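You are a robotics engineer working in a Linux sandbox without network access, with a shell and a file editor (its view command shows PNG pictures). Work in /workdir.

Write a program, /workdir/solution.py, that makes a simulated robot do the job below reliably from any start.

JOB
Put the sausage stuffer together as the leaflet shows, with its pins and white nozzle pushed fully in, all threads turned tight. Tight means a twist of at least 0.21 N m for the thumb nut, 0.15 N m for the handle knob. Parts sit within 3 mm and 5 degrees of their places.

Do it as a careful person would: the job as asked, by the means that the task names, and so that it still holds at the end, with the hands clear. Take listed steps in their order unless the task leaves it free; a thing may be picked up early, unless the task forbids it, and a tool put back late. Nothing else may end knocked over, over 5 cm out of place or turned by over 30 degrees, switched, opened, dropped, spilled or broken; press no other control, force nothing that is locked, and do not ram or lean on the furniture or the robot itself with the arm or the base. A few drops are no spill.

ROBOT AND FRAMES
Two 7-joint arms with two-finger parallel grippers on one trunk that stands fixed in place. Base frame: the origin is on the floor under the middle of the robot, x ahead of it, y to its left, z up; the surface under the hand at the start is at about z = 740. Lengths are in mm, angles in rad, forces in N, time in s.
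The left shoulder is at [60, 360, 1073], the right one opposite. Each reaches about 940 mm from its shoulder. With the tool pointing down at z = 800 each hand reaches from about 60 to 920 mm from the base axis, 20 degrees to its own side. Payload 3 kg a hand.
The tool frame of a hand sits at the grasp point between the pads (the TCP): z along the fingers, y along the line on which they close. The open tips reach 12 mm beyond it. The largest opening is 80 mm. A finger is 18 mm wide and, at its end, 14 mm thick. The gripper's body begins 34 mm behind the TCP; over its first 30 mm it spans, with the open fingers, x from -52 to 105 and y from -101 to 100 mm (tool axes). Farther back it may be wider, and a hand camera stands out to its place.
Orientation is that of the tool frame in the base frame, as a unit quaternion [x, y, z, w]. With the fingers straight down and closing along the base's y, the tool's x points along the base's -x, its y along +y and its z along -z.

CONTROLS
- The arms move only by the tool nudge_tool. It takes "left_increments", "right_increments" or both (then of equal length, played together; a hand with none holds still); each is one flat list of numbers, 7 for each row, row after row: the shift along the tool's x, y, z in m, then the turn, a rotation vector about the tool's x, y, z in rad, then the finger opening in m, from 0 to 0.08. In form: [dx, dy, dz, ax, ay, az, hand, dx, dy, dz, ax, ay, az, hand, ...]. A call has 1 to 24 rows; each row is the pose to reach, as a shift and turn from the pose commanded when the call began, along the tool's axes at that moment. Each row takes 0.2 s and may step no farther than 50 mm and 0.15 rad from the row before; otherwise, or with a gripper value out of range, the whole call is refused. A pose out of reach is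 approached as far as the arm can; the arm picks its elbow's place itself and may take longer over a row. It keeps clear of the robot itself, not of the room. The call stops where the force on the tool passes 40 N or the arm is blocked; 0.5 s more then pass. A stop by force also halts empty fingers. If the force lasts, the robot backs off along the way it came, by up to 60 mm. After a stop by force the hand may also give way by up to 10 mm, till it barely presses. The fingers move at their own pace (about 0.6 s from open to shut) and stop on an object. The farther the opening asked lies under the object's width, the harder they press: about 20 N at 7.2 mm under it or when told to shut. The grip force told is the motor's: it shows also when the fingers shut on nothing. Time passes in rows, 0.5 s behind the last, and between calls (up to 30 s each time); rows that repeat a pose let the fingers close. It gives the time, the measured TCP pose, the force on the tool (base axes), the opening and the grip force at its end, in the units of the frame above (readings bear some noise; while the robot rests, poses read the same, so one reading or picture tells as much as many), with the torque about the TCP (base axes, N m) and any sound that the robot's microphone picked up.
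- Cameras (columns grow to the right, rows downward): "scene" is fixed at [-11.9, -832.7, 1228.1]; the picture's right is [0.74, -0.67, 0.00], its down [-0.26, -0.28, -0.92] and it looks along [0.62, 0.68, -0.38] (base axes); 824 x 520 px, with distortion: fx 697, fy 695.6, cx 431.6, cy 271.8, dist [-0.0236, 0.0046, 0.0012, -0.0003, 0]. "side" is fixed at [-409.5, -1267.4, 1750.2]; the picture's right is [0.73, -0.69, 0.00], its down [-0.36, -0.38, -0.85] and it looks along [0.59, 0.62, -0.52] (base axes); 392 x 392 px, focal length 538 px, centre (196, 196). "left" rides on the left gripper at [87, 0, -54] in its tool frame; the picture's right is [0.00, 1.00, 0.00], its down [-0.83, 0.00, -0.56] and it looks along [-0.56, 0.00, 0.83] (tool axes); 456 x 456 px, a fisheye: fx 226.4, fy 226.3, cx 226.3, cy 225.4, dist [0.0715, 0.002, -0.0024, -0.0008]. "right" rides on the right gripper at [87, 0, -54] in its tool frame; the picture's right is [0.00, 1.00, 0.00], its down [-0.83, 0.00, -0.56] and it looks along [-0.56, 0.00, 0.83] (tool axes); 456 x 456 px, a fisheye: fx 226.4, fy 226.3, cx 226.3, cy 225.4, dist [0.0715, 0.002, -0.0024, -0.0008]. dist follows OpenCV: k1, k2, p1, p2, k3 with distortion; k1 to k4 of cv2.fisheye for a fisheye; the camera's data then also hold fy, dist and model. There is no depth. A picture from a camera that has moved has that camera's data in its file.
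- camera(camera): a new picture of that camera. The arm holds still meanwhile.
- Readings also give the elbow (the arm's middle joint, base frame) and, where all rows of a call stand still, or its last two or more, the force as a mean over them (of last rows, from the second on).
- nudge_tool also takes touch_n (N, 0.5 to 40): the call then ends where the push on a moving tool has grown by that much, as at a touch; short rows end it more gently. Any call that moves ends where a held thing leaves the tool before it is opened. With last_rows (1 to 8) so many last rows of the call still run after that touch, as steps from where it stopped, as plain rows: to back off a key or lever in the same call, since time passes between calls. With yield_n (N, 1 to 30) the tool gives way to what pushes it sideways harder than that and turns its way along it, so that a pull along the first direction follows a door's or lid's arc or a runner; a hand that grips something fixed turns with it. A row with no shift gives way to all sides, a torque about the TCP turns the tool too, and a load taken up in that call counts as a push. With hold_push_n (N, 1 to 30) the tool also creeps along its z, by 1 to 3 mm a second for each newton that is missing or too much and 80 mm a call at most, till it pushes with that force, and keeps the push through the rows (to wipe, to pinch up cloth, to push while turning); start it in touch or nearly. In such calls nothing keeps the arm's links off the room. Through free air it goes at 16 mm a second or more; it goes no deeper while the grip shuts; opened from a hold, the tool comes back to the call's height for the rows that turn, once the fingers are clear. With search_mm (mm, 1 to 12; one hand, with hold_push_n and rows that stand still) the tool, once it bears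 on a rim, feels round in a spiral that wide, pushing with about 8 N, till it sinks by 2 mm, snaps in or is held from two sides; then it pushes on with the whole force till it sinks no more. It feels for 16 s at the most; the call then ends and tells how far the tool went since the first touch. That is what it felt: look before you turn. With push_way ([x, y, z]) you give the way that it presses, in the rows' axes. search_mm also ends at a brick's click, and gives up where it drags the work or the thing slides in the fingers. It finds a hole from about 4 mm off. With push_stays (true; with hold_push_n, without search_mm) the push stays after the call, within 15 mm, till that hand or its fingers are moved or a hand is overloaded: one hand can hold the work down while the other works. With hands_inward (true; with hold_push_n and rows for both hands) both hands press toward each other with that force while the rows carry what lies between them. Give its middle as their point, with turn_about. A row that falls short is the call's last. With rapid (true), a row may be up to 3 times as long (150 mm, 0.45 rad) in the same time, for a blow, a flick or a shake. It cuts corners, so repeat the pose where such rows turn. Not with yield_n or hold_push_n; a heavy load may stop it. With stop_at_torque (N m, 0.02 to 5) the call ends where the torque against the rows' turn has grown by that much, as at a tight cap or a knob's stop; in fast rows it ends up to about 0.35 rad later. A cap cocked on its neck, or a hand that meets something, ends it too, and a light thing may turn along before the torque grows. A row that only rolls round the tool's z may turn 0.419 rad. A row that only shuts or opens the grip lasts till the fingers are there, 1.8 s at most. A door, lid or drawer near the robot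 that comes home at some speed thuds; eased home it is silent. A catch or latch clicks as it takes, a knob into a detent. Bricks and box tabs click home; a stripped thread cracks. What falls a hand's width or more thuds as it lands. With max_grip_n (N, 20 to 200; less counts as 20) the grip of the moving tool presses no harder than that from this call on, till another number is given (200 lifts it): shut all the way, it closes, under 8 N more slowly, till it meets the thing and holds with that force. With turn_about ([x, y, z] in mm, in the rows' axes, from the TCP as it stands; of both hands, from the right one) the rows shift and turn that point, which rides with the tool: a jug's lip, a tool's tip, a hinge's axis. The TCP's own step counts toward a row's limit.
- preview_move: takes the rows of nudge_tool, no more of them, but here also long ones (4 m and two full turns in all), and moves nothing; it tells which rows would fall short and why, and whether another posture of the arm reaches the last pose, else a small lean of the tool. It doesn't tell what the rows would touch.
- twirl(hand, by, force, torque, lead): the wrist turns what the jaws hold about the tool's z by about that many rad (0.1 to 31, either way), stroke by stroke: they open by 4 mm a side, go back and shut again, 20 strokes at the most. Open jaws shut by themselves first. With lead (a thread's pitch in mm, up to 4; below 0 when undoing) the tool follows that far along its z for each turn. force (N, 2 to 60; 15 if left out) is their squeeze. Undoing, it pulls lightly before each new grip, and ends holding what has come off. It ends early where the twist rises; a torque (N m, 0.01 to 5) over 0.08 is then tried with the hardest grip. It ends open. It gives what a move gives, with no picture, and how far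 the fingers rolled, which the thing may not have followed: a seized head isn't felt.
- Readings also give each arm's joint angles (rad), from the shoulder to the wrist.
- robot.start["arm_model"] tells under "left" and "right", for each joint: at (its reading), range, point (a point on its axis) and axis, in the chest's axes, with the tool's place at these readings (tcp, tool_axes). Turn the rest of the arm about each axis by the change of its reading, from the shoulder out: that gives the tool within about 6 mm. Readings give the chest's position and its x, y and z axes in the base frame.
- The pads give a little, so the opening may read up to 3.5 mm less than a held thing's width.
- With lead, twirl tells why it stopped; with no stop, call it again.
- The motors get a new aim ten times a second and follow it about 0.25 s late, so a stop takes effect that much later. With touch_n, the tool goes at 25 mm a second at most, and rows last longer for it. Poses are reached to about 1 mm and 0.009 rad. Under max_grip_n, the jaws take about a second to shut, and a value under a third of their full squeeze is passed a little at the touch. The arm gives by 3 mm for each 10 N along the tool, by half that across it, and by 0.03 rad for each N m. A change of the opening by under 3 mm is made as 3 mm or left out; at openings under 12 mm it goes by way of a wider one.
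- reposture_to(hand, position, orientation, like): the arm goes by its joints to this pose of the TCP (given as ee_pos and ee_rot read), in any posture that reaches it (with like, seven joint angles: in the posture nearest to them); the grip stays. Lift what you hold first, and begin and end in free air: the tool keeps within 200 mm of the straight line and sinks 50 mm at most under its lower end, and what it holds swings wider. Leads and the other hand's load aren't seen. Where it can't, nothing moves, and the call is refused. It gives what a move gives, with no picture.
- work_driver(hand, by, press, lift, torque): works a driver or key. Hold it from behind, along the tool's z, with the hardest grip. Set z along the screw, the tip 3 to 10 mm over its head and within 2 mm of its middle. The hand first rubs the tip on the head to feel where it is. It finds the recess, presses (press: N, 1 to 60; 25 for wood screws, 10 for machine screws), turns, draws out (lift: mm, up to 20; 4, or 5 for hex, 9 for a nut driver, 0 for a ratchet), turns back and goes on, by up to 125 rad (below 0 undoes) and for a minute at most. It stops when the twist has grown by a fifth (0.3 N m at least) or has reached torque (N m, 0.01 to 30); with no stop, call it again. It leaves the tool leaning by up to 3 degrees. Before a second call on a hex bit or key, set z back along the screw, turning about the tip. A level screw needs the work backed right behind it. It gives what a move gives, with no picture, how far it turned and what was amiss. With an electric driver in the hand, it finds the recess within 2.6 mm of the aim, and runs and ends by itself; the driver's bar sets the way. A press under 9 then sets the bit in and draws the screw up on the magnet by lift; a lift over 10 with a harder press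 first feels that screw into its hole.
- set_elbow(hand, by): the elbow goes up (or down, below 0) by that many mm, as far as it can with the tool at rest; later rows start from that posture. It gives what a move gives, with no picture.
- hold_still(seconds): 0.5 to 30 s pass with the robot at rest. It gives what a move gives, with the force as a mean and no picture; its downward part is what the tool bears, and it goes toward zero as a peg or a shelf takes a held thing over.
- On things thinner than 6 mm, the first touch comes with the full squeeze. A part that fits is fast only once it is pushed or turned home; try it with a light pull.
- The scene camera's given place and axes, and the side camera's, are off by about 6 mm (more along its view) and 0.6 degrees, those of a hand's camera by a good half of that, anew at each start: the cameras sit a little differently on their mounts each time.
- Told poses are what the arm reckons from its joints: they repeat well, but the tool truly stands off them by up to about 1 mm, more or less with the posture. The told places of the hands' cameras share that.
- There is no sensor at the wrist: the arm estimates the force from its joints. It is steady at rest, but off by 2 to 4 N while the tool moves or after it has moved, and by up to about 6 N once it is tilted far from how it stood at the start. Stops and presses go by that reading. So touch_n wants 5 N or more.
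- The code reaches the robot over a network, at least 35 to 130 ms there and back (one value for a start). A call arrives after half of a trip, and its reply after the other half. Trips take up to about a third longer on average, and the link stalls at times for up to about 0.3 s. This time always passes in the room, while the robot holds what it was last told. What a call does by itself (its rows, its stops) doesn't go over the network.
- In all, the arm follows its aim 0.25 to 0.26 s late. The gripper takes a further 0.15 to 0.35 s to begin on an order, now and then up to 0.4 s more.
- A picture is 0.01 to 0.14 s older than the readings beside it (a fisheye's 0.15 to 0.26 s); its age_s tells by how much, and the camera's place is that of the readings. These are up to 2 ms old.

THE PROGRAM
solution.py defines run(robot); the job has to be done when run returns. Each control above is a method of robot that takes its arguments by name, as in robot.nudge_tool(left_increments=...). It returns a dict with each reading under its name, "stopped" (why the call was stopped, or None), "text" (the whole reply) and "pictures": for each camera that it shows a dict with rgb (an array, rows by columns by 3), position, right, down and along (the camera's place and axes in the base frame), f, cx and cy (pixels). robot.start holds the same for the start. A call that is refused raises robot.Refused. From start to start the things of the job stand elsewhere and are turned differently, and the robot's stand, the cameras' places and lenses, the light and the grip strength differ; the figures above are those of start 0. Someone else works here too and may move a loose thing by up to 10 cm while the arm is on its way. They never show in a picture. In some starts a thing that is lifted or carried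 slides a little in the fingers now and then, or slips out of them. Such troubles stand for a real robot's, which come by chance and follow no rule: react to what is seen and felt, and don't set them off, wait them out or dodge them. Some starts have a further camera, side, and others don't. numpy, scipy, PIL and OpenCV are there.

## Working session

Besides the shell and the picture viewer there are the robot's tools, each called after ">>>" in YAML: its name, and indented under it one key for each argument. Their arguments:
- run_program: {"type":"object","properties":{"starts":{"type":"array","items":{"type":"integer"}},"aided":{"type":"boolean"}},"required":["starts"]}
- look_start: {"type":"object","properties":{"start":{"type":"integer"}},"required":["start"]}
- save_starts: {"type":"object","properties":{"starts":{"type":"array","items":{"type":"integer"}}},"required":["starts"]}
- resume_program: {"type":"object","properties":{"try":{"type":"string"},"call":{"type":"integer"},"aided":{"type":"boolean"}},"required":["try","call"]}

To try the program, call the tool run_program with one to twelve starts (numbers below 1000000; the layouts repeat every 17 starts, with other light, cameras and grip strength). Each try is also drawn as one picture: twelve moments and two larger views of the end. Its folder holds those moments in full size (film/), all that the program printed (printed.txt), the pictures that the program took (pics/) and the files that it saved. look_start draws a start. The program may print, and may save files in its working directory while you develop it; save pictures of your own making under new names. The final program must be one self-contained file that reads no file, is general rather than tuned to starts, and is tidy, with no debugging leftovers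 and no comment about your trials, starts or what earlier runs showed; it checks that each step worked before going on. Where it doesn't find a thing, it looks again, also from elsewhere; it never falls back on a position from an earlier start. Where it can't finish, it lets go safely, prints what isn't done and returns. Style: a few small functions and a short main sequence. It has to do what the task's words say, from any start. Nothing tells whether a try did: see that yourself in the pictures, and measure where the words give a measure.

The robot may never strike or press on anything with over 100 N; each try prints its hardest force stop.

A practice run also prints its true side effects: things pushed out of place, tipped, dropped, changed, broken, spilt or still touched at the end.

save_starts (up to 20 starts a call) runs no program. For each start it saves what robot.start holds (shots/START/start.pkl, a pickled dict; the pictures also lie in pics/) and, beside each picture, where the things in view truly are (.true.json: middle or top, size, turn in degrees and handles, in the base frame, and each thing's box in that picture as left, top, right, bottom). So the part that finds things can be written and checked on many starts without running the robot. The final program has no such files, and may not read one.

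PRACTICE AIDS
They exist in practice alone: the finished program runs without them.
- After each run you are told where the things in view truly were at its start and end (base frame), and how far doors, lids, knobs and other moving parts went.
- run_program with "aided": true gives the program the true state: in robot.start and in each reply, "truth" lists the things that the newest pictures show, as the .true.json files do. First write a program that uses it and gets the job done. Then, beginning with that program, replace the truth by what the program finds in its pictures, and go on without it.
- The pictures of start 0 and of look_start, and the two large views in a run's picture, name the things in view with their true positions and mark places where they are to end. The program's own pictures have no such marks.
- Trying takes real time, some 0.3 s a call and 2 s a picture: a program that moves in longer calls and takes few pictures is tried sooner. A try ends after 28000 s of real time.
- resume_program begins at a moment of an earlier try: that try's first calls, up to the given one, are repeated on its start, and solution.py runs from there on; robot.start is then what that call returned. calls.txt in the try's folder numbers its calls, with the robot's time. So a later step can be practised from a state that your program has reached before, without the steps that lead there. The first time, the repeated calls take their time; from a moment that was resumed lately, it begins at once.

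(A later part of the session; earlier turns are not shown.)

```bash
cd /workdir && cat src/a_shapes.py src/b_arm.py
```

```text
"""Puts the sausage stuffer together in the order of its leaflet. Lengths in mm, angles in degrees."""
import collections
import copy
import functools
import itertools

import cv2
import numpy as np
from scipy.spatial.transform import Rotation

TABLE = 740.0
UP = np.array([0.0, 0.0, 1.0])


class Trouble(Exception):
    """A step did not work."""


# ---------------------------------------------------------------- frames and shapes

def pose(at=(0, 0, 0), yaw=0.0, pitch=0.0, roll=0.0):
    T = np.eye(4)
    T[:3, :3] = Rotation.from_euler("ZYX", [yaw, pitch, roll], degrees=True).as_matrix()
    T[:3, 3] = at
    return T


def twist(v):
    """The pose of a shift and a rotation vector in rad."""
    T = np.eye(4)
    T[:3, :3] = cv2.Rodrigues(np.array(v[3:], float))[0]
    T[:3, 3] = v[:3]
    return T


def untwist(T):
    return np.r_[T[:3, 3], Rotation.from_matrix(T[:3, :3]).as_rotvec()]


def shifted(T, by):
    return twist([*by, 0, 0, 0]) @ T


def apply(T, points):
    return np.asarray(points, float) @ T[:3, :3].T + T[:3, 3]


def unit(v):
    return v / (np.linalg.norm(v, axis=-1, keepdims=True) + 1e-12)


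def across(v, axis):
    """The direction of the part of v that is square to a unit axis."""
    return unit(v - (v @ axis) * axis)


def heading(v):
    return np.degrees(np.arctan2(v[1], v[0]))


def wrap(angle):
    return (angle + 180) % 360 - 180


inv, norm = np.linalg.inv, np.linalg.norm


class Box:
    """A block, its edges rounded by the bevel. One without thickness is just an outline; one that is not seen
    is only an obstacle."""

    def __init__(self, x, y, z, frame=np.eye(4), seen=True, paint=None, bevel=0.0):
        low, high = np.array([x, y, z], float).T
        self.frame, self.half = frame @ pose((low + high) / 2), np.abs(high - low) / 2
        self.seen, self.paint, self.bevel = seen, paint, bevel

    @functools.cache
    def frame_lines(self, step):
        """Points along the twelve edges, with the way along the edge and the way out of it."""
        rows = []
        for axis, s, t in itertools.product(np.flatnonzero(self.half), (-1, 1), (-1, 1)):
            n, along, out = int(2 * self.half[axis] / step + 1.4), np.eye(3)[axis], np.roll([0, s, t], axis)
            rows += [((out + k * along) * (self.half - self.bevel), along, out) for k in (2 * np.arange(n) + 1) / n - 1]
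        return np.array(rows).swapaxes(0, 1)

    def edges(self, eye, step):
        points, along, out = self.frame_lines(step)
        grazing = out if eye is None or not self.bevel else unit(np.cross(along, points - eye))
        is_rim = np.abs((np.sign(grazing) * out).sum(1)) == 2
        keep = is_rim | (self.bevel < 2.5)
        return (points + self.bevel * out * np.where(is_rim[:, None], np.abs(grazing), 0.7))[keep], along[keep]

    def span(self, eye, rays):
        """Where rays from the eye go in and come out."""
        core = self.half - 0.2 - 0.31 * self.bevel
        a, b = (-core - eye) / rays, (core - eye) / rays
        return np.minimum(a, b).max(1), np.maximum(a, b).min(1)

    def excess(self, points):
        return np.abs(points) - self.half


class Round:
    """A cylinder or a cone along z. One without height is just a circle."""

    def __init__(self, radius, z, at=(0, 0), frame=np.eye(4), seen=True, paint=None):
        self.radii = np.broadcast_to(np.array(radius, float), 2)
        self.frame, self.seen, self.paint = frame @ pose((*at, (z[0] + z[1]) / 2)), seen, paint
        self.half = np.array([self.radii.max(), self.radii.max(), (z[1] - z[0]) / 2])

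    def edges(self, eye, step):
        h, n = self.half[2], max(int(2 * np.pi * self.half[0] / step + 0.4), 12)
        c, s = np.cos(np.arange(n) * 2 * np.pi / n), np.sin(np.arange(n) * 2 * np.pi / n)
        ends = list(zip(self.radii, (-h, h)))[:2 if h else 1]
        points = [np.stack([r * c, r * s, np.full(n, z)], 1) for r, z in ends]
        tangents = [np.stack([-s, c, 0 * c], 1)] * len(ends)
        eye = np.array([0, 1e4, 0]) if eye is None else eye
        for side in (-1, 1) if h else ():
            radius = self.radii.mean() + np.diff(self.radii)[0] * eye[2] / (2 * h)
            a = np.arctan2(eye[1], eye[0]) + side * np.arccos(np.clip(radius / (np.hypot(*eye[:2]) + 1e-6), -1, 1))
            low, high = (np.array([r * np.cos(a), r * np.sin(a), z]) for r, z in ends)
            n = int(2 * h / step + 1.4)
            points.append(low + np.outer((np.arange(n) + 0.5) / n, high - low))
            tangents.append(np.tile(unit(high - low), (n, 1)))
        return np.vstack(points), np.vstack(tangents)

    def span(self, eye, rays):
        h, r, flat = self.half[2] - 0.2, self.radii.min() - 0.2, (rays[:, :2] ** 2).sum(1)
        a, b, middle = (-h - eye[2]) / rays[:, 2], (h - eye[2]) / rays[:, 2], -rays[:, :2] @ eye[:2] / flat
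        square = middle ** 2 - (eye[:2] @ eye[:2] - r * r) / flat
        root = np.sign(square) * np.sqrt(np.abs(square))
        return np.maximum(np.minimum(a, b), middle - root), np.minimum(np.maximum(a, b), middle + root)

    def excess(self, points):
        radius = np.interp(points[:, 2], [-self.half[2], self.half[2]], self.radii)
        return np.stack([np.hypot(points[:, 0], points[:, 1]) - radius, np.abs(points[:, 2]) - self.half[2]], 1)


class Model:
    """Shapes that are joined rigidly."""

    def __init__(self, *shapes):
        self.shapes, self.paints = shapes, list(dict.fromkeys(s.paint for s in shapes if s.paint))
        self.solids = [(inv(s.frame), s) for s in shapes if s.half.min() > 0]
        clouds = [apply(s.frame, s.edges(None, 7)[0]) for _, s in self.solids]
        self.cloud, self.splits = np.vstack(clouds), np.cumsum([len(cloud) for cloud in clouds])[:-1]
        self.middle, self.half = (self.cloud.min(0) + self.cloud.max(0)) / 2, np.ptp(self.cloud, axis=0) / 2
        self.radius = norm(self.cloud - self.middle, axis=1).max()

    def outline(self, eye, step):
        edges = [(s.frame, *s.edges((eye - s.frame[:3, 3]) @ s.frame[:3, :3], step)) for s in self.shapes if s.seen]
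        return np.vstack([apply(T, p) for T, p, _ in edges]), np.vstack([t @ T[:3, :3].T for T, _, t in edges])

    def hides(self, eye, points):
        hidden = np.zeros(len(points), bool)
        for T, shape in self.solids:
            near, far = shape.span(apply(T, eye), (points - eye) @ T[:3, :3].T + 1e-9)
            hidden |= (near < far) & (near < 1) & (far > 0)
        return hidden

    def distance(self, points):
        excesses = [shape.excess(apply(T, points)) for T, shape in self.solids]
        return np.min([norm(np.maximum(e, 0), axis=1) + np.minimum(e.max(1), 0) for e in excesses], 0)

    @functools.cache
    def painting(self, paint):
        """Points inside a paint, and points round it that are clear of the model."""
        painted = Model(*(s for s in self.shapes if s.paint == paint))
        points = painted.middle + (painted.half + 14) * np.random.default_rng(0).uniform(-1, 1, (30000, 3))
        depth = painted.distance(points)
        return points[depth < -0.5][:50], points[(depth < 14) & (self.distance(points) > 4)][:2000]

    def probes(self, T, paint):
        """The paint with those points at pose T, less the ones that lie over or under the model."""
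        inside, around = self.painting(paint)
        return paint, apply(T, inside), apply(T, around[~self.hides(1e5 * T[2, :3], around - 300 * T[2, :3])][:100])

    def gap(self, other, T, most):
        """How near another model, at pose T in this one's frame, comes; up to most."""
        if norm(apply(T, other.middle) - self.middle) < self.radius + other.radius + most:
            for model, points in ((self, apply(T, other.cloud)), (other, apply(inv(T), self.cloud))):
                points = points[(np.abs(points - model.middle) < model.half + most).all(1)]
                most = min(most, model.distance(points).min()) if len(points) else most
        return most


LYING = pose(roll=90)
LEANING = pose((0, -96, 0), roll=-28)


def base_shapes():
    yield from (Box((-125, 125), (-78, 70), (0, 16), paint="red", bevel=3), Round(48.9, (16, 24.2)), Round(45.85, (24.2, 24.2)),
                Round(3.2, (16, 45), (67.4, 50)))
    for side in (-1, 1):
        x = 88 * side
        yield from (Box((x - 16.8, x + 16.8), (-12.8, 12.8), (16, 56)), Box((x - 10.55, x + 10.55), (-7.55, 7.55), (56, 56)),
                    Box((15.4 * side, 21.2 * side), (-67, -55), (16, 44)))
        yield from (Round(3.5, (y, y), (x, 40.5), LYING) for y in (-12.8, 12.8))


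def nozzle_model(tip, paint):
    return Model(*(Round(r, z, paint=paint) for r, z in ((9.8, (0, 25)), (15.3, (25, 31)), ((11.2, tip), (31, 115)))))


MODELS = {
    "base": Model(*base_shapes()),
    "holder": Model(Box((-80, 80), (-62.5, 12.5), (0, 6), seen=False), Box((-80, 80), (12.5, 62.5), (0, 30), paint="wood"),
                    *(Box((x, x + 8), (-53, -12), (6, 26), seen=False) for x in (-50, 27))),
    "leaflet": Model(Box((-210, 210), (0, 2), (3, 300), LEANING), Box((-210, 210), (0, 2), (3, 150), LEANING, False, "paper"),
                     Box((-130, 130), (-60, 97), (0, 3), seen=False), Box((-130, 130), (0, 45), (0, 170), seen=False)),
    "yellow nozzle": nozzle_model(5.3, "yellow"),
    "white nozzle": nozzle_model(8.5, "white"),
    "column": Model(Box((-10, 10), (-7, 7), (0, 150), paint="steel"), Round(3.7, (150, 176))),
    "pin": Model(Box((-9, 9), (-8, 8), (4, 30), paint="blue", bevel=2), Round(2.9, (-29.2, 4), paint="steel")),
    "barrel": Model(Round(38, (100, 115), seen=False, paint="black"), Round(43, (0, 115), paint="metal"), Round(40.1, (115, 115)),
                    Round(14.5, (41, 72), (0, 24.5), LYING, paint="steel"), Round(10.8, (72, 72), (0, 24.5), LYING)),
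    "plunger": Model(Round(38.8, (0, 20), paint="white"), Round(7, (20, 190), paint="metal"), Round(3.8, (190, 219))),
    "cover": Model(Round(39, (0, 8), seen=False), Round(46, (8, 12), paint="green"), Round(15, (12, 28)), Round(7.7, (28, 28))),
    "bar": Model(Box((-106, 106), (-16, 16), (0, 12), paint="red"), Round(8.1, (12, 12)),
                 *(Round(4.8, (12, 12), (x, 0)) for x in (-88, 88))),
    "handle": Model(Box((-50, 50), (-13, 13), (0, 16), paint="brown", bevel=0.8), Round(5, (16, 16))),
    "nut": Model(Round(15.6, (8.5, 21.6), paint="black"), Round((9, 15), (3.5, 8.5), seen=False, paint="dark"), Round(9, (0, 3.5))),
    "knob": Model(Round(13.8, (8.5, 23.4), paint="orange"), Round((9, 13.5), (4, 8.5), seen=False), Round(9, (0, 4))),
}
# After what turn about its own axis a thing is the same again; those that are not named are round.
PERIODS = {"base": 360, "holder": 360, "leaflet": 360, "barrel": 360, "column": 180, "pin": 180, "bar": 180, "handle": 180}
LOOKALIKES = {"barrel": [pose(yaw=yaw) for yaw in range(0, 360, 4)], "pin": [pose(), pose((0, 0, 34), pitch=180)]}
ON_THE_TABLE = ["base", "leaflet", "holder", "cover", "plunger", "barrel", "bar", "pin", "pin", "knob", "handle", "nut", "nut"]
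HOLDER_LOAD = [("column", pose((-50, 37.5, 6))), ("column", pose((5, 37.5, 6))), ("yellow nozzle", pose((58, 37.5, 30))),
               ("white nozzle", pose((-59, -32.5, 29.5), 90) @ LYING)]
# The ways in which a part can lie, the usual one first: how far its axis is tipped, and its turn about that axis.
RESTS = {
    "yellow nozzle": [(0, 0), (96.8, 0)], "white nozzle": [(94.6, 0), (0, 0)], "column": [(0, 0), (90, 0), (90, 90)],
    "pin": [(90, 0), (180, 0)], "barrel": [(0, 0), (180, 0), (90, 65), (90, -65)], "plunger": [(0, 0), (100, 0)],
    "cover": [(0, 0), (180, 0), (153, 0)], "bar": [(0, 0), (90, 0)], "handle": [(0, 0), (90, 0)],
    "nut": [(0, 0), (51, 0), (90, 0), (180, 0)], "knob": [(0, 0), (90, 0), (180, 0)],
}


@functools.cache
def rests(kind):
    """These ways as poses on the table, with the thing's middle over the origin."""
    model, turns = MODELS[kind], [pose(roll=tip) @ pose(yaw=spin) for tip, spin in RESTS.get(kind, [(0, 0)])]
    return [shifted(T, [0, -apply(T, model.middle * UP)[1], -clearance(model, T)]) for T in turns]


def rest_of(kind, T):
    return int(np.argmin([abs(rest[2, 2] - T[2, 2]) for rest in rests(kind)]))


def clearance(model, T):
    return apply(T, model.cloud)[:, 2].min() - TABLE


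def gap_to(things, model, T, most):
    """How near a model at pose T comes to these things; up to most."""
    return min((t.model.gap(model, inv(t.pose) @ T, most) for t in things), default=most)


def turnings(kind, rest, step):
    """A rest in all its different turns on the table."""
    period = PERIODS.get(kind, 1) if abs(rest[2, 2]) > 0.99 else 360
    return [pose(yaw=yaw) @ rest for yaw in range(0, period, step)]


CAMERA = (87, 0, -54)


def gripper_shapes(opening):
    yield from (Box((-22, 22), (-101, 101), (-62, -34)), Box((-31, 31), (-103, 103), (-104, -62)))
    for side in (-1, 1):
        y = side * opening / 2
        yield from (Box((-9, 9), (y, y + 14 * side), (-8, 12)), Box((-11, 11), (y + 4 * side, y + 27 * side), (-34, -8)))


@functools.cache
def hand_model(opening):
    """The gripper with its back block, the wrist, the camera and the camera's stalk."""
    return Model(*gripper_shapes(opening), Box((-52, -22), (-17, 17), (-83, -45)), Round(50, (-260, -104)),
                 Box((-35, 35), (-95, 95), (-145, -104)), Box((-13, 13), (-13, 13), (-26, -2), pose(CAMERA, pitch=-34)),
                 Box((0, 66), (-6, 6), (-6, 6), pose((26, 0, -96), pitch=-25)))


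class Thing:
    """A part or an obstacle. Its place is given in the frame of what it sits on, or of the room. The ideal is the
    place on the base that it is meant to take; gripped is its place in the fingers when it was taken, or last slid.
    It is done once it is home, and tight."""

    def __init__(self, kind, place, on=None):
        self.kind, self.model, self.place, self.on = kind, MODELS.get(kind), place, on
        self.ideal, self.gripped, self.done = None, None, False

    @property
    def pose(self):
        return self.place if self.on is None else self.on.pose @ self.place

    def put(self, T, on=None):
        self.place, self.on, self.done = T if on is None else inv(on.pose) @ T, on, False

    def rides(self, other):
        return self is other or self.on is other or (isinstance(self.on, Thing) and self.on.rides(other))


# ---------------------------------------------------------------- arms

DOWN = pose(pitch=180)
HOMES = {"left": (680, 330, 1250), "right": (560, -570, 1100)}
SHELF = np.array([540, 1300])  # y and z from which on the shelf on the left wall may be met
POSTURES = {"left": [0.35, 0, -0.35, 2.1, 0, 1, 0], "right": [0, 0, 0, 2.1, 0, 1, 0]}  # the left elbow leans away from the shelf


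def tool_pose(at, yaw=0.0, tilt=0.0):
    """The fingers point down and by the tilt towards the yaw; the camera rides behind them."""
    return pose(at, yaw, -tilt) @ DOWN


def upright(T):
    """The same pose without its tilt."""
    lean = unit(np.cross(-UP, T[:3, 2])) * np.arccos(np.clip(-T[2, 2], -1, 1))
    return tool_pose(T[:3, 3], heading(-(twist([0, 0, 0, *-lean]) @ T)[:3, 0]))


class Arm:
    def __init__(self, robot, side):
        self.robot, self.side, self.sign = robot, side, 1 if side == "left" else -1
        self.shoulder = np.add(robot.start["chest position"], robot.start["arm_model"][side]["point"][0])
        self.home, self.opening = tool_pose(HOMES[side]), 80.0
        self.mount, self.wood = np.zeros(6), None  # how its camera sits, and the tint of the table in that camera
        self.mishaps = []  # poses that were planned for a move that failed
        self.read(robot.start)

    def read(self, reply):
        self.reply = reply
        self.pose = twist([*reply[self.side + "_ee_pos"], *Rotation.from_quat(reply[self.side + "_ee_rot"]).as_rotvec()])
        self.width, self.twist = reply[self.side + "_gripper_width"], -self.pose[:3, 2] @ reply[self.side + "_moment"]
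        return reply

    def nudge(self, poses, openings=None, **options):
        """One call through these poses. Returns why it stopped, if it did."""
        rows = []
        for T, opening in zip(poses, openings or [self.opening] * len(poses)):
            step = untwist(inv(self.pose) @ T)
            rows += [*step[:3] / 1000, *step[3:], opening / 1000]
            self.opening = opening
        return self.read(self.robot.nudge_tool(**{self.side + "_increments": [float(v) for v in rows]}, **options))["stopped"]

    def joints(self, T):
        """About where the wrist and the elbow are at this pose, and how far the hand is rolled from mid-range."""
        flange = T[:3, 3] - 207 * T[:3, 2]
        out = across(flange - self.shoulder, T[:3, 2])
        wrist = flange - 88 * out
        line = wrist - self.shoulder
        along = (327 ** 2 - 393 ** 2 + line @ line) / (2 * norm(line))
        above = across(-T[:3, 2], unit(line)) * np.sqrt(max(327 ** 2 - along ** 2, 0))
        roll = wrap(heading([-out @ T[:3, 0], -out @ T[:3, 1]]) + 45 * self.sign)
        return wrist, self.shoulder + along * unit(line) + above, roll

    def forearm(self, T):
        """Points along the middle of the forearm, and along its bulge to the left."""
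        wrist, elbow, _ = self.joints(T)
        middle = wrist + np.outer(np.linspace(0, 1, 9), elbow - wrist)
        return np.vstack([middle, middle[:4] + 55 * unit(np.cross(wrist - self.shoulder, T[:3, 2]))])

    def gap(self, T, other, P):
        """How far this arm at pose T stays from the other one at pose P."""
        hand, mine, theirs = hand_model(44), self.forearm(T), other.forearm(P)
        return min(hand.gap(hand, inv(T) @ P, 30), norm(mine[:, None] - theirs, axis=2).min() - 130,
                   hand.distance(np.vstack([apply(inv(T), theirs), apply(inv(P), mine)])).min() - 65)

    def strain(self, T):
        """0 at ease; from 1 on the pose is out of reach."""
        wrist, elbow, roll = self.joints(T)
        stretch, to_shelf = norm(wrist - self.shoulder), min(norm(np.maximum(SHELF - wrist[1:], 0)), SHELF[0] + 15 - elbow[1])
        return max((stretch - 600) / 111, (400 - stretch) / 110, (abs(roll) - 110) / 40, (-self.sign * T[1, 3] - 200) / 100,
                   (175 - to_shelf) / 35, 0)

    def effort(self, T, leeway):
        strain, mishaps = self.strain(T), sum(norm((T - P) * [60, 60, 60, 1]) < 30 for P in self.mishaps)
        return 6 * strain ** 2 + (self.joints(T)[2] / 300) ** 2 + 10 * mishaps if strain < 1 + leeway else np.inf

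    def within_reach(self, T):
        """The pose, drawn towards the shoulder if it is too far off."""
        while norm(self.joints(T)[0] - self.shoulder) > 705 and norm(T[:2, 3] - self.shoulder[:2]) > 300:
            T = shifted(T, 10 * unit((self.shoulder - T[:3, 3]) * [1, 1, 0]))
        return T

    def line(self, start, end, step=40.0):
        """Poses from start to end, the hand rolling the way that its joint allows."""
        ends = []
        for T in (start, end):
            lean, yaw = untwist(T @ inv(upright(T)))[3:], heading(-upright(T)[:3, 0])
            middle = heading(T[:3, 3] - self.shoulder) - 45 * self.sign + self.joints(T)[2]
            ends.append(np.r_[T[:3, 3], lean, np.radians(middle + wrap(yaw - middle))])
        change = ends[1] - ends[0]
        n = max(int(np.ceil(max(norm(change[:3]) / step, norm(change[3:]) / 0.125) - 1e-6)), 1)
        return [twist(v[:6]) @ twist([0, 0, 0, 0, 0, v[6]]) @ DOWN for v in ends[0] + np.outer(np.arange(1, n + 1) / n, change)]

    def follow(self, *waypoints, step=40.0, **options):
        """Goes through the waypoints. Returns why it stopped, if it did."""
        poses = [T for a, b in zip((self.pose, *waypoints), waypoints) for T in self.line(a, b, step)]
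        for first in range(0, len(poses), 20):
            stretch = self.line(self.pose, poses[first], 48) + poses[first + 1:first + 20]
            stopped = self.nudge(stretch, **options)
            miss = untwist(inv(self.pose) @ stretch[-1])
            if stopped or norm(miss[:3]) > 25 or norm(miss[3:]) > 0.12:
                return stopped or "it cannot get there"

    def move(self, *waypoints, step=25.0):
        """A move on which nothing should be met."""
        stopped = self.follow(*waypoints, step=step)
        if stopped and "blocked" in stopped:
            self.read(self.robot.set_elbow(hand=self.side, by=100))
        if stopped:
            raise Trouble("the %s arm stopped: %s" % (self.side, stopped))

    def feel(self, goal, way, force=7):
        """Goes slowly till the goal or a touch. Returns how far the goal still is, against the way."""
        stopped = self.follow(goal, step=3.5, touch_n=force)
        if stopped and "left the tool" in stopped:
            raise Trouble("the %s arm stopped: %s" % (self.side, stopped))
        return (self.pose - goal)[:3, 3] @ way

    def settle(self, T, within=0.3):
        """Takes out what is left of the error after a move through free air."""
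        for _ in range(3):
            error = untwist(inv(self.pose) @ T)
            if norm(error[:3]) < within and norm(error[3:]) < within / 80:
                break
            self.move(T)

    def wound_up(self):
        """Whether the upper arm has drifted round, so that the elbow no longer keeps on top."""
        return abs(self.reply[self.side + "_joint angles"][2] - POSTURES[self.side][2]) > 0.55

    def unwind(self):
        self.read(self.robot.reposture_to(hand=self.side, position=self.pose[:3, 3].tolist(), like=POSTURES[self.side],
                                          orientation=Rotation.from_matrix(self.pose[:3, :3]).as_quat().tolist()))

    def jaws(self, opening):
        self.nudge([self.pose] * 3, [opening] * 3)
```

```bash
cd /workdir && cat src/d_bench.py src/e_grips.py
```

```text
# ---------------------------------------------------------------- getting about

class Bench:
    """The arms, and what is known of the things on the table."""

    def __init__(self, robot):
        self.robot, self.arms = robot, [Arm(robot, side) for side in ("right", "left")]
        self.things = [Thing(kind, pose()) for kind in ON_THE_TABLE]
        self.things += [Thing(kind, place, *self.all("holder")) for kind, place in HOLDER_LOAD]
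        self.edge, self.doubtful = None, set()  # the near edge of the room on the table; the parts that may have fallen
        self.leeway = 0  # by how much plans may eat into the margins

    def all(self, kind):
        return [t for t in self.things if t.kind == kind]

    @property
    def base(self):
        return self.things[0]

    def with_things(self, things):
        bench = copy.copy(self)
        bench.things = things
        return bench

    def stuck(self, text):
        self.leeway = 0.04
        return Trouble(text)

    def seated(self, seat):
        return next((t for t in self.all(seat.kind) if t.on is self.base and norm(t.place[:3, 3] - seat.place[:3, 3]) < 15), None)

    def undone(self):
        return [seat for seat in SEATS if not (self.seated(seat) and self.seated(seat).done)]

    def loose(self):
        return [t for t in self.things if t.kind in GRIPS and not t.rides(self.base)]

    def load(self, arm):
        return [t for t in self.things if t.rides(arm)]

    def room(self, arm, T, opening, ignore=(), most=30.0):
        """How far the arm at pose T, with its load, stays from the table and the things on it."""
        load = self.load(arm)
        bodies = [(hand_model(round(arm.width if load else opening)), T)] + [(t.model, T @ inv(arm.pose) @ t.pose) for t in load if t not in ignore]
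        forearm, base = arm.forearm(T), self.base
        most = min(most, forearm[:, 2].min() - 90 - TABLE, *(3 * clearance(model, P) for model, P in bodies))
        for thing in self.things:
            if most > 0 and thing not in load and thing not in ignore:
                back, doubt = inv(thing.pose), 0 if thing.rides(base) or thing.kind == "holder" else 5
                if norm(apply(back, forearm) - thing.model.middle, axis=1).min() < thing.model.radius + 110:
                    most = min(most, thing.model.distance(apply(back, forearm)).min() - 75)
                for model, P in bodies:
                    most = thing.model.gap(model, back @ P, most + doubt) - doubt
        return most

    def route(self, arm, goal):
        """Waypoints to the goal: straight if that is free, else over the things and the other arm."""
        ends, other = (arm.pose, goal), self.arms[arm is self.arms[0]]
        is_far = norm(goal[:2, 3] - arm.pose[:2, 3]) > 100 and not self.load(arm)

        def room(T):
            return min(self.room(arm, T, arm.opening), arm.gap(T, other, other.pose))

        def shortfall(T):
            wanted = min(22, *(least + 0.15 * norm(T[:2, 3] - end[:2, 3]) for least, end in zip(rooms, ends)))
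            return max(wanted - room(T), 50 * (arm.strain(T) - 1.05))

        rooms, tried = [room(T) - 2 for T in ends], []
        for height in range(int(TABLE + 300 if is_far else min(T[2, 3] for T in ends)), 1300, 40):
            for corners, longest_tilted in ((ends, 250), (map(upright, ends), 250), (ends, np.inf)):
                way = [shifted(T, UP * max(height - T[2, 3], 0)) for T in corners]
                span = way[1][:3, 3] - way[0][:3, 3]
                if norm(span) > longest_tilted:
                    way[1:1] = upright(shifted(way[0], 0.2 * span)), upright(shifted(way[1], -0.2 * span))
                way = [*(arm.within_reach(T) for T in way), goal]
                tried.append((max(shortfall(T) for a, b in zip((arm.pose, *way), way) for T in arm.line(a, b, 25)), way))
                if tried[-1][0] <= 0:
                    return way
        worst, way = cheapest(tried) or (np.inf, None)
        if worst > 15:
            raise Trouble("no free way for the %s arm" % arm.side)
        return way

    def travel(self, arm, goal):
        arm.move(*self.route(arm, goal), step=25 if self.load(arm) else 40)

    def park(self, arm):
        if norm(arm.pose[:3, 3] - arm.home[:3, 3]) > 20:
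            self.travel(arm, arm.home)
        if arm.wound_up():
            arm.unwind()

    def turn_to(self, arm, opening):
        """Gives this arm the table to itself."""
        for other in self.arms:
            if other is not arm or arm.wound_up():
                self.park(other)
        arm.opening = opening

    def look(self, arm):
        arm.read(self.robot.hold_still(seconds=0.6))
        return View(arm, self.robot.camera(camera=arm.side)["pictures"][arm.side])

    def look_from(self, arm, T):
        self.travel(arm, T)
        return self.look(arm)

    def look_from_above(self, arm, T, height):
        poses = [arm.within_reach(shifted(P, UP * h)) for P in (upright(T), T) for h in range(height, 400, 30)]
        free = (P for P in poses if arm.strain(P) < 1 and self.room(arm, P, arm.opening) > 25)
        return self.look_from(arm, next(free, min(reversed(poses), key=lambda P: max(arm.strain(P), 1))))


# ---------------------------------------------------------------- how parts are held and where they go

class Grip:
    """The tool's pose in the part's frame, the part's width there, and how little this grip is liked."""

    def __init__(self, tool, width, cost=0.0, spare=24):
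        self.tool, self.width, self.cost, self.opening = tool, width, cost, min(max(width + spare, 30), 80)


def grips(at, yaws, tilts, width, frame=np.eye(4), cost=0):
    """Grips at a point of a part that stands, or that lies as in frame; the first tilt is the best."""
    return [Grip(inv(frame) @ tool_pose(at, yaw, tilt), width, cost + abs(tilt - tilts[0]) / 8) for yaw in yaws for tilt in tilts]


def turning_grip(kind, rest, along, width):
    """A flat grip on a part that lies in an unusual rest. Tipping the hand the other way turns the part by a quarter."""
    T = rests(kind)[rest]
    at = apply(T, UP * along)
    return [Grip(inv(T) @ tool_pose((*at[:2], max(at[2], TABLE + 16)), -90, -50), width, 6)]


def head_grips(width):
    """Grips from all sides on a nut or the knob, by which it is turned over step by step."""
    return [Grip(tool_pose((0, 0, 15 if abs(tilt) < 100 else 7.5), 0, tilt) @ pose(-4 * UP), width, 3)
            for tilt in (-25, 25, 40, -50, 70, -70, 90, -90, 130, 155, 180)]


def low_grips(places, width, leans):
    """Grips along a flat part with the fingertips just over the table. The hand may lean sideways to reach farther."""
    found = []
    for x, yaw, tilt, lean in itertools.product(places, (0, 180), (0, 20, -20), leans):
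        T = tool_pose((x, 0, 0), yaw, tilt) @ pose((0, 0.35 * lean, 0), roll=lean)
        lowest = apply(T, hand_model(width + 16).cloud)[:, 2].min()
        found.append(Grip(shifted(T, UP * (1.2 - lowest)), width, abs(lean) + abs(tilt) / 8, 16))
    return found


GRIPS = {
    "yellow nozzle": grips((0, 0, 86), [0], (0, -20, 20), 14.5) + grips((0, 0, 75), [0], (40, -40), 16, cost=4)
    + turning_grip("yellow nozzle", 1, 75, 16),
    "column": grips((0, 0, 145), [0], (0, 15, -15), 14) + grips((0, 0, 145), [90], (0, 15, -15), 20)
    + turning_grip("column", 1, 143, 20) + turning_grip("column", 2, 143, 14),
    "pin": grips((0, -26, 8.5), [90], (24, 29), 18, LYING),
    "barrel": [g for a in (0, 15, 30) for side in (-1, 1)
               for g in grips(apply(pose(yaw=a * side), (0, -41.5, 88)), [a * side + 90 - 90 * side], (0, 15, -15), 3)],
    "white nozzle": grips((0, -60, 2.5), [90], (0, 10), 20.5, LYING) + grips((0, -46, 3.5), [90], (22,), 21.5, LYING, 2),
    "plunger": grips((0, 0, 188), [0], (0, -20), 14),
    "cover": grips((0, 0, 28), [0], (-50, -46, -54), 30),
    "bar": grips((38, 0, 13.5), [0], (0,), 32),
    "nut": grips((0, 0, 15), [0], (0,), 30),
    "handle": grips((0, 0, 14), [0], (0,), 26),
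    "knob": grips((0, 0, 18), [0], (0,), 26.5),
}
# Grips that serve only to move a part on the table or to turn it over.
SPARE_GRIPS = {
    "pin": grips((0, -17, 6), [90, -90], (0,), 18, LYING) + grips((0, -17, 8.5), [90, -90], (-25,), 18, LYING)
    + grips((0, 0, 7.5), [0, 180], (0, 15), 59, LYING, 8) + turning_grip("pin", 1, 14, 18),
    "white nozzle": grips((0, -50, 2.5), [-90], (0,), 21, LYING),
    "cover": grips((0, 0, 26), [0], (0, -25), 30),
    "bar": grips((0, 0, 14), [0], (0,), 32),
    "nut": head_grips(30),
    "knob": head_grips(26.5),
    "handle": grips((0, 0, 16), [0], (-25, 25), 26),
}
# Grips for sliding a long part over the table.
SLIDE_GRIPS = {"bar": low_grips((45, 70, 92), 32, (0, 5, -5, 8, -8)), "handle": low_grips((0, 30), 26, (0, 7, -7, 12, -12))}
# Grips for pushing a part home that is already in its hole.
PUSH_GRIPS = {"pin": grips((0, -29, 4), [90], (33, 28), 18, LYING), "white nozzle": GRIPS["white nozzle"]}

# A part goes onto its host against its own z, over the stroke. Within the slack of home, it has passed all that can
# stop it. Some are let go short of home, to be pushed or screwed on.
Seat = collections.namedtuple("Seat", "kind host place stroke slack short torque", defaults=(0, 0))
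SEATS = [
    Seat("yellow nozzle", None, pose((67.4, 50, 16)), 29, 10),
    *(Seat("column", None, pose((x, 0, 16)), 40, 8) for x in (-88, 88)),
    *(Seat("pin", None, pose((x, -10.6, 40.5)) @ LYING, 32, 5, 7) for x in (-88, 88)),
    Seat("barrel", None, pose((0, -0.5, 16)), 20, 5),
    Seat("white nozzle", "barrel", pose((0, -47.5, 40.5)) @ LYING, 25, 5, 1.5),
    Seat("plunger", "barrel", pose((0, 0, 20)), 111, 6),
    Seat("cover", "plunger", pose((0, 0, 123)), 117, 5),
    Seat("bar", "plunger", pose((0, 0, 166)), 74, 5),
    *(Seat("nut", "column", pose((x, 0, 178)), 14, 3.5, 7, 0.21) for x in (-88, 88)),
    Seat("handle", "plunger", pose((0, 0, 210)), 30, 5),
    Seat("knob", "plunger", pose((0, 0, 226)), 14, 3.5, 7, 0.15),
]
PITCH = 1.25
```

```bash
cd /workdir && cat src/f_plan.py
```

```text
# ---------------------------------------------------------------- planning

Hold = collections.namedtuple("Hold", "cost arm grip place tool")
Move = collections.namedtuple("Move", "cost part pick put seat")
Drag = collections.namedtuple("Drag", "cost thing arm tool opening shift slack")
Strokes = collections.namedtuple("Strokes", "cost arm tool sweep steady")
MIDDLE = np.array([560, 0, TABLE])  # where both hands reach
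DETOUR = 100  # the cost of having to put a part down once more


def cheapest(options):
    return min((o for o in options if o and o[0] < np.inf), key=lambda o: o[0], default=None)


def discomfort(bench, arm, poses, opening, ignore=(), limit=np.inf):
    """The cost of going through these poses; infinite where the arm would not reach or would touch something."""
    cost = max(arm.effort(T, bench.leeway) for T in poses)
    for T in poses:
        room = bench.room(arm, T, opening, ignore, 20) if cost < limit else 0
        cost += (40 / room - 2) / len(poses) if room >= (1 if bench.leeway > 0 else 3) else np.inf
    return cost


def lifting(T):
    return [shifted(T, UP * height) for height in (0, 25, 50)]


def holds(bench, part, place, pairs, motion=lifting, leans=(0,)):
    """For each pair of an arm and a grip that can, the easiest way to go through a motion with the part at a place."""
    spins = [place @ pose(yaw=yaw) for yaw in range(0, 360, PERIODS.get(part.kind, 15))]
    for arm, grip in pairs:
        best = Hold(np.inf, arm, grip, None, None)
        options = [(P, P @ grip.tool @ pose(pitch=lean), lean) for P in spins for lean in leans if (P @ grip.tool)[2, 2] < -0.4]
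        for P, T, lean in sorted(options, key=lambda option: abs(option[2]) + arm.effort(option[1], bench.leeway)):
            cost = abs(lean) + discomfort(bench, arm, motion(T), grip.opening, [part], best.cost - abs(lean))
            best = Hold(cost, arm, grip, P, T) if cost < best.cost else best
        if best.cost < np.inf:
            yield best


def best_of(found, count):
    return sorted(found, key=lambda hold: hold.cost + hold.grip.cost)[:count]


def pairs_of(found):
    return {(hold.arm, hold.grip): hold for hold in found}


def pick_holds(bench, part, place=None, pairs=None, leans=(0,)):
    """The holds in which the part can be taken up, if nothing is over it."""
    place, usual = part.pose if place is None else place, GRIPS[part.kind] + SPARE_GRIPS.get(part.kind, [])
    gaps = [gap_round(bench, part, shifted(place, UP * height), 4) for height in range(0, 60, 10)]
    if min(gaps) > gaps[0] - 2:
        yield from holds(bench, part, place, itertools.product(bench.arms, usual) if pairs is None else pairs, leans=leans)


def seat_holds(bench, seat):
    place = bench.base.pose @ seat.place

    def motion(T):
        poses = [shifted(T, place[:3, 2] * left) for left in np.linspace(seat.short, seat.stroke + 12, 3)]
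        return poses + [poses[0] @ pose(yaw=yaw) for yaw in (30, 60) if seat.torque]

    meant = bench.with_things([Thing(t.kind, t.ideal, t.on) if t.done else t for t in bench.things])
    return holds(meant, Thing(seat.kind, place), place, itertools.product(bench.arms, GRIPS[seat.kind]), motion)


def push_hold(bench, seat):
    place = bench.base.pose @ seat.place
    found = holds(bench, bench.seated(seat) or Thing(seat.kind, place), place, itertools.product(bench.arms, PUSH_GRIPS[seat.kind]))
    return cheapest(hold._replace(cost=hold.cost + hold.grip.cost) for hold in found)


def strokes(bench, seat):
    """How a nut is turned, or the knob while the other hand steadies the handle."""
    base, right, left = bench.base.pose, *bench.arms

    def option(arm, yaw, sweep, steady=None):
        T = base @ seat.place @ tool_pose(21 * UP, yaw)
        poses = [shifted(T, 45 * UP)] + [T @ pose(yaw=yaw) for yaw in np.linspace(0, sweep, 7)]
        cost = 90 / sweep + discomfort(bench, arm, poses, 40, [bench.seated(seat)])
        if steady:
            cost += discomfort(bench, steady[0], [steady[1], steady[1] @ pose(-45 * UP)], 44, bench.all("handle"))
            cost += np.inf if norm(arm.forearm(T)[:, None] - steady[0].forearm(steady[1]), axis=2).min() < 160 else 0
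        return Strokes(cost, arm, T, sweep, steady)

    if seat.kind == "nut":
        return cheapest(option(arm, yaw, sweep) for arm in bench.arms for yaw in np.arange(0, 360, 22.5) for sweep in (135, 90))
    return cheapest(option(arm, end + yaw, sweep, (other, base @ pose(yaw=end) @ tool_pose((43, 0, 219), 180, 67)))
                    for arm, other in ((right, left), (left, right)) for end in (0, 180)
                    for yaw, sweep in ((45, 90), (45, 45), (22.5, 45), (0, 45)))


def is_open(bench, seat):
    """Whether the hands can do all that this seat needs."""
    return any(seat_holds(bench, seat)) and (seat.kind != "pin" or push_hold(bench, seat)) and (not seat.torque or strokes(bench, seat))


def stages(bench, base_pose):
    """Each seat that is still empty, with the bench as it will be at its turn, less the loose parts."""
    base, placed = Thing("base", base_pose), []
    for seat in SEATS:
        if not bench.seated(seat):
            yield seat, bench.with_things([base, *placed, *bench.all("holder"), *bench.all("leaflet")])
        placed.append(Thing(seat.kind, seat.place, base))


def stage_of(bench, part):
    return next(stage for stage in stages(bench, bench.base.pose) if stage[0].kind == part.kind)


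def direct(bench, part, seat):
    puts = pairs_of(seat_holds(bench, seat))
    return cheapest(Move(pick.cost + pick.grip.cost + puts[key].cost, part, pick, puts[key], seat)
                    for key, pick in pairs_of(pick_holds(bench, part, pairs=puts)).items())


def free_spots(bench, part, away):
    """Places on the table that are clear of other things, and well away from some points; the best first."""
    reach = part.model.half.min()
    spots = np.array(list(itertools.product(np.arange(bench.edge + reach + 20, 800, 25), range(-600, 310, 25), [TABLE + 10])))
    gaps = [t.model.distance(apply(inv(t.pose), spots)) - (30 if t.model.half[2] > 40 else 0) for t in bench.things if t is not part]
    gaps = np.min(gaps + [norm(spots[:, :2] - point[:2], axis=1) - 190 for point in away], 0) - reach
    merit = np.where(gaps > 18, np.minimum(gaps, 90) - 0.1 * norm(spots - MIDDLE, axis=1), -np.inf)
    while merit.max() > -np.inf:
        spot = spots[merit.argmax()]
        merit[norm(spots - spot, axis=1) < 55] = -np.inf
        yield spot * [1, 1, 0]


def gap_round(bench, thing, place, most):
    """How near the thing would come to others at this place."""
    return gap_to([t for t in bench.things if not t.rides(thing) and t is not thing.on], thing.model, place, most)


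def lies_free(bench, part, place):
    return apply(place, part.model.cloud)[:, 0].min() > bench.edge and gap_round(bench, part, place, 18) >= 18


def turning_holds(bench, part, rank):
    """The ways of holding the part in which it can be set down in a more usual rest than this one."""
    bare, middle = bench.with_things([Thing("base", pose())]), MIDDLE * [1, 1, 0]
    places = [shifted(T, middle) for rest in rests(part.kind)[:rank] for T in turnings(part.kind, rest, 90)]
    return pairs_of(hold for place in places for hold in pick_holds(bare, part, place, leans=(0, 13)))


def transfer(bench, part, away=(), held=None):
    """A move of the part to a place on the table from which it can go to its seat, or that is a step towards that."""
    (seat, later), now = stage_of(bench, part), rest_of(part.kind, part.pose)
    goals = [pairs_of(seat_holds(later, seat))] + [turning_holds(bench, part, rank + 1) for rank in range(now)]
    picks, both = pairs_of([held] if held else best_of(pick_holds(bench, part), 12)), later.with_things(later.things + bench.loose())

    def move_to(place, rank):
        leans = (0, 13, -13, 26, -26) if held else (0,) if rank == now else (0, 13)
        puts = pairs_of(holds(bench, part, place, picks, lambda T: lifting(shifted(T, UP * (3 if held else 0))), leans))
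        move = cheapest(Move(put.cost + put.grip.cost + picks[key].cost, part, picks[key], put, None) for key, put in puts.items())
        onward = (hold.cost + hold.grip.cost + goals[rank][hold.arm, hold.grip].cost for hold in pick_holds(both, part, place, goals[rank]))
        return move and move._replace(cost=move.cost + 2 * DETOUR * rank + min(onward, default=DETOUR + norm(place[:3, 3] - MIDDLE) / 10))

    moves, spots = [], list(itertools.islice(free_spots(bench, part, away), 60 * bool(picks)))
    for rank, rest in enumerate(rests(part.kind)[:now + 1]):
        for spot in spots if rank == now or held or picks.keys() & turning_holds(bench, part, rank + 1).keys() else ():
            places = [shifted(T, spot) for T in turnings(part.kind, rest, 30)]
            moves.append(cheapest(move_to(place, rank) for place in places if lies_free(bench, part, place)))
            if sum(move.cost < 2 * DETOUR * rank + 45 for move in moves if move) >= 3:
                return cheapest(moves)
    return cheapest(moves)


def drag(bench, thing, contact, shift, slack, tilts=(0,), ignore=()):
    """The easiest way for closed fingers to come down at the contact, take up the slack and push the thing by the shift."""
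    def option(arm, T):
        cost = discomfort(bench, arm, lifting(T), 0, ignore)
        cost += discomfort(bench, arm, [shifted(T, k * (shift + slack * unit(shift))) for k in (0.5, 1)], 0, [thing], 50 - cost)
        return Drag(cost, thing, arm, T, 0, shift, slack)

    return cheapest(option(arm, tool_pose(contact + UP * abs(tilt) / 10, heading(shift) + yaw, tilt))
                    for arm in bench.arms for yaw in range(0, 360, 15) for tilt in tilts)


def slide(bench, part, hold, shift):
    """The move that slides a part by the shift in this hold."""
    poses = [shifted(hold.tool, shift / 2), *lifting(shifted(hold.tool, shift))]
    cost = hold.cost + hold.grip.cost + discomfort(bench, hold.arm, poses, hold.grip.opening, [part])
    return Drag(cost, part, hold.arm, hold.tool, hold.grip.opening, shift, 0)


def drag_free(bench, part, depth):
    """The first of so many drags that take a low part to where a hand can grip it."""
    later, others = stage_of(bench, part)[1], [t for t in bench.things if t is not part]
    middle, top = apply(part.pose, part.model.middle), apply(part.pose, part.model.cloud)[:, 2].max()
    gap = gap_round(bench, part, part.pose, 8) - 2
    pinches = best_of(holds(bench, part, part.pose, itertools.product(bench.arms, SLIDE_GRIPS.get(part.kind, []))), 6)

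    def option(way, length):
        places = [shifted(part.pose, k * length * way) for k in (0.3, 0.6, 0.8, 1)]
        if min(gap_round(bench, part, P, 6) for P in places) >= gap and (depth > 1 or all(any(pick_holds(later, part, P)) for P in places[2:])):
            behind = next(k for k in range(200) if part.model.distance(apply(inv(part.pose), [middle - k * way]))[0] > 28)
            contacts = [[*(middle - behind * way)[:2], TABLE + height] for height in (15, 31) if TABLE + height < top + 8]
            move = (cheapest(slide(bench, part, hold, length * way) for hold in pinches)
                    or cheapest(drag(bench, part, contact, length * way, 15, (0, 15, 28, -16, -28)) for contact in contacts))
            moved = Thing(part.kind, places[-1])
            return move and (depth == 1 or drag_free(bench.with_things(others + [moved]), moved, depth - 1)) and move

    for length in (35, 55, 80, 110, 145) if part.on is None and top < TABLE + 50 else ():
        move = cheapest(option(pose(yaw=heading(part.pose[:, 0]) + yaw)[:3, 0], length) for yaw in range(0, 360, 18))
        if move:
            return move


def in_the_way(bench, point, possible):
    """The loose part near a point that keeps something from being possible."""
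    near = sorted(bench.loose(), key=lambda t: t.model.distance(apply(inv(t.pose), [point + UP * 60]))[0])[:6]
    for count in range(len(near)):
        for blocker in near[count:]:
            if possible(bench.with_things([t for t in bench.things if t is not blocker and t not in near[:count]])):
                return blocker


def put_aside(bench, part, away, depth=3):
    """A move that takes the part away from these points, or that makes it possible to pick it."""
    if part and depth:
        return transfer(bench, part, away) or put_aside(
            bench, in_the_way(bench, part.pose[:3, 3], lambda fewer: part in fewer.things and any(pick_holds(fewer, part))),
            [*away, part.pose[:3, 3]], depth - 1) or drag_free(bench, part, 1) or drag_free(bench, part, 2)


def base_move(bench):
    """If some seat is out of reach: a move that clears the base's way, or the drag by its ring to a better place."""
    base = bench.base
    fixed = bench.with_things([t for t in bench.things if t not in bench.loose()])
    for shift in sorted(map(np.array, itertools.product(range(-270, 91, 30), range(-210, 211, 30), [0])), key=norm):
        path = [shifted(base.pose, k * shift) for k in np.linspace(0.25, 1, 4)]
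        if shift.any() and (path[-1][0, 3] < bench.edge + 75 or min(gap_round(fixed, base, P, 12) for P in path) < 12):
            continue
        contact = base.pose[:3, 3] + 24 * unit(shift) + UP * 29.5
        dragging = functools.partial(drag, thing=base, contact=contact, shift=shift, slack=12, ignore=[base])
        if (not shift.any() or dragging(fixed)) and all(is_open(later, seat) for seat, later in stages(fixed, path[-1])):
            if not shift.any():
                return None
            blocker = next((t for t in bench.loose() if min(t.model.gap(base.model, inv(t.pose) @ P, 20) for P in path) < 20), None)
            blocker = blocker or not dragging(bench) and in_the_way(bench, contact, dragging)
            move = put_aside(bench, blocker, [P[:3, 3] for P in path]) if blocker else dragging(bench)
            if move:
                return move


def early_move(bench):
    """A move that rescues a part which the growing stuffer would hem in."""
    for part in bench.loose():
        if not any(pick_holds(stage_of(bench, part)[1], part)):
            move = put_aside(bench, part, [bench.base.pose[:3, 3]])
            if move:
                return move


def hand_over(bench, part):
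    """The part's transfer; where the room for a good one is lacking, a move that makes such room."""
    def is_good(move):
        return move and move.cost < DETOUR

    move = transfer(bench, part)
    if move and not is_good(move) and rest_of(part.kind, part.pose) == 0:
        blocker = in_the_way(bench, MIDDLE, lambda fewer: part in fewer.things and is_good(transfer(fewer, part)))
        return put_aside(bench, blocker, [MIDDLE]) or move
    return move


def seat_move(bench, seat):
    """The move that fills the seat, or one that prepares for that."""
    parts, middle = [t for t in bench.loose() if t.kind == seat.kind], bench.base.pose[:3, 3]
    if not is_open(bench, seat):
        place = (bench.base.pose @ seat.place)[:3, 3]
        return put_aside(bench, in_the_way(bench, place, lambda fewer: is_open(fewer, seat)), [middle, place])
    return (cheapest(direct(bench, part, seat) for part in parts) or cheapest(hand_over(bench, part) for part in parts)
            or cheapest(put_aside(bench, part, [middle]) for part in parts))


def next_move(bench, seat):
    move = base_move(bench) or early_move(bench) or seat_move(bench, seat)
    if not move:
        raise bench.stuck("no way to bring the %s to its place" % seat.kind)
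    return move
```

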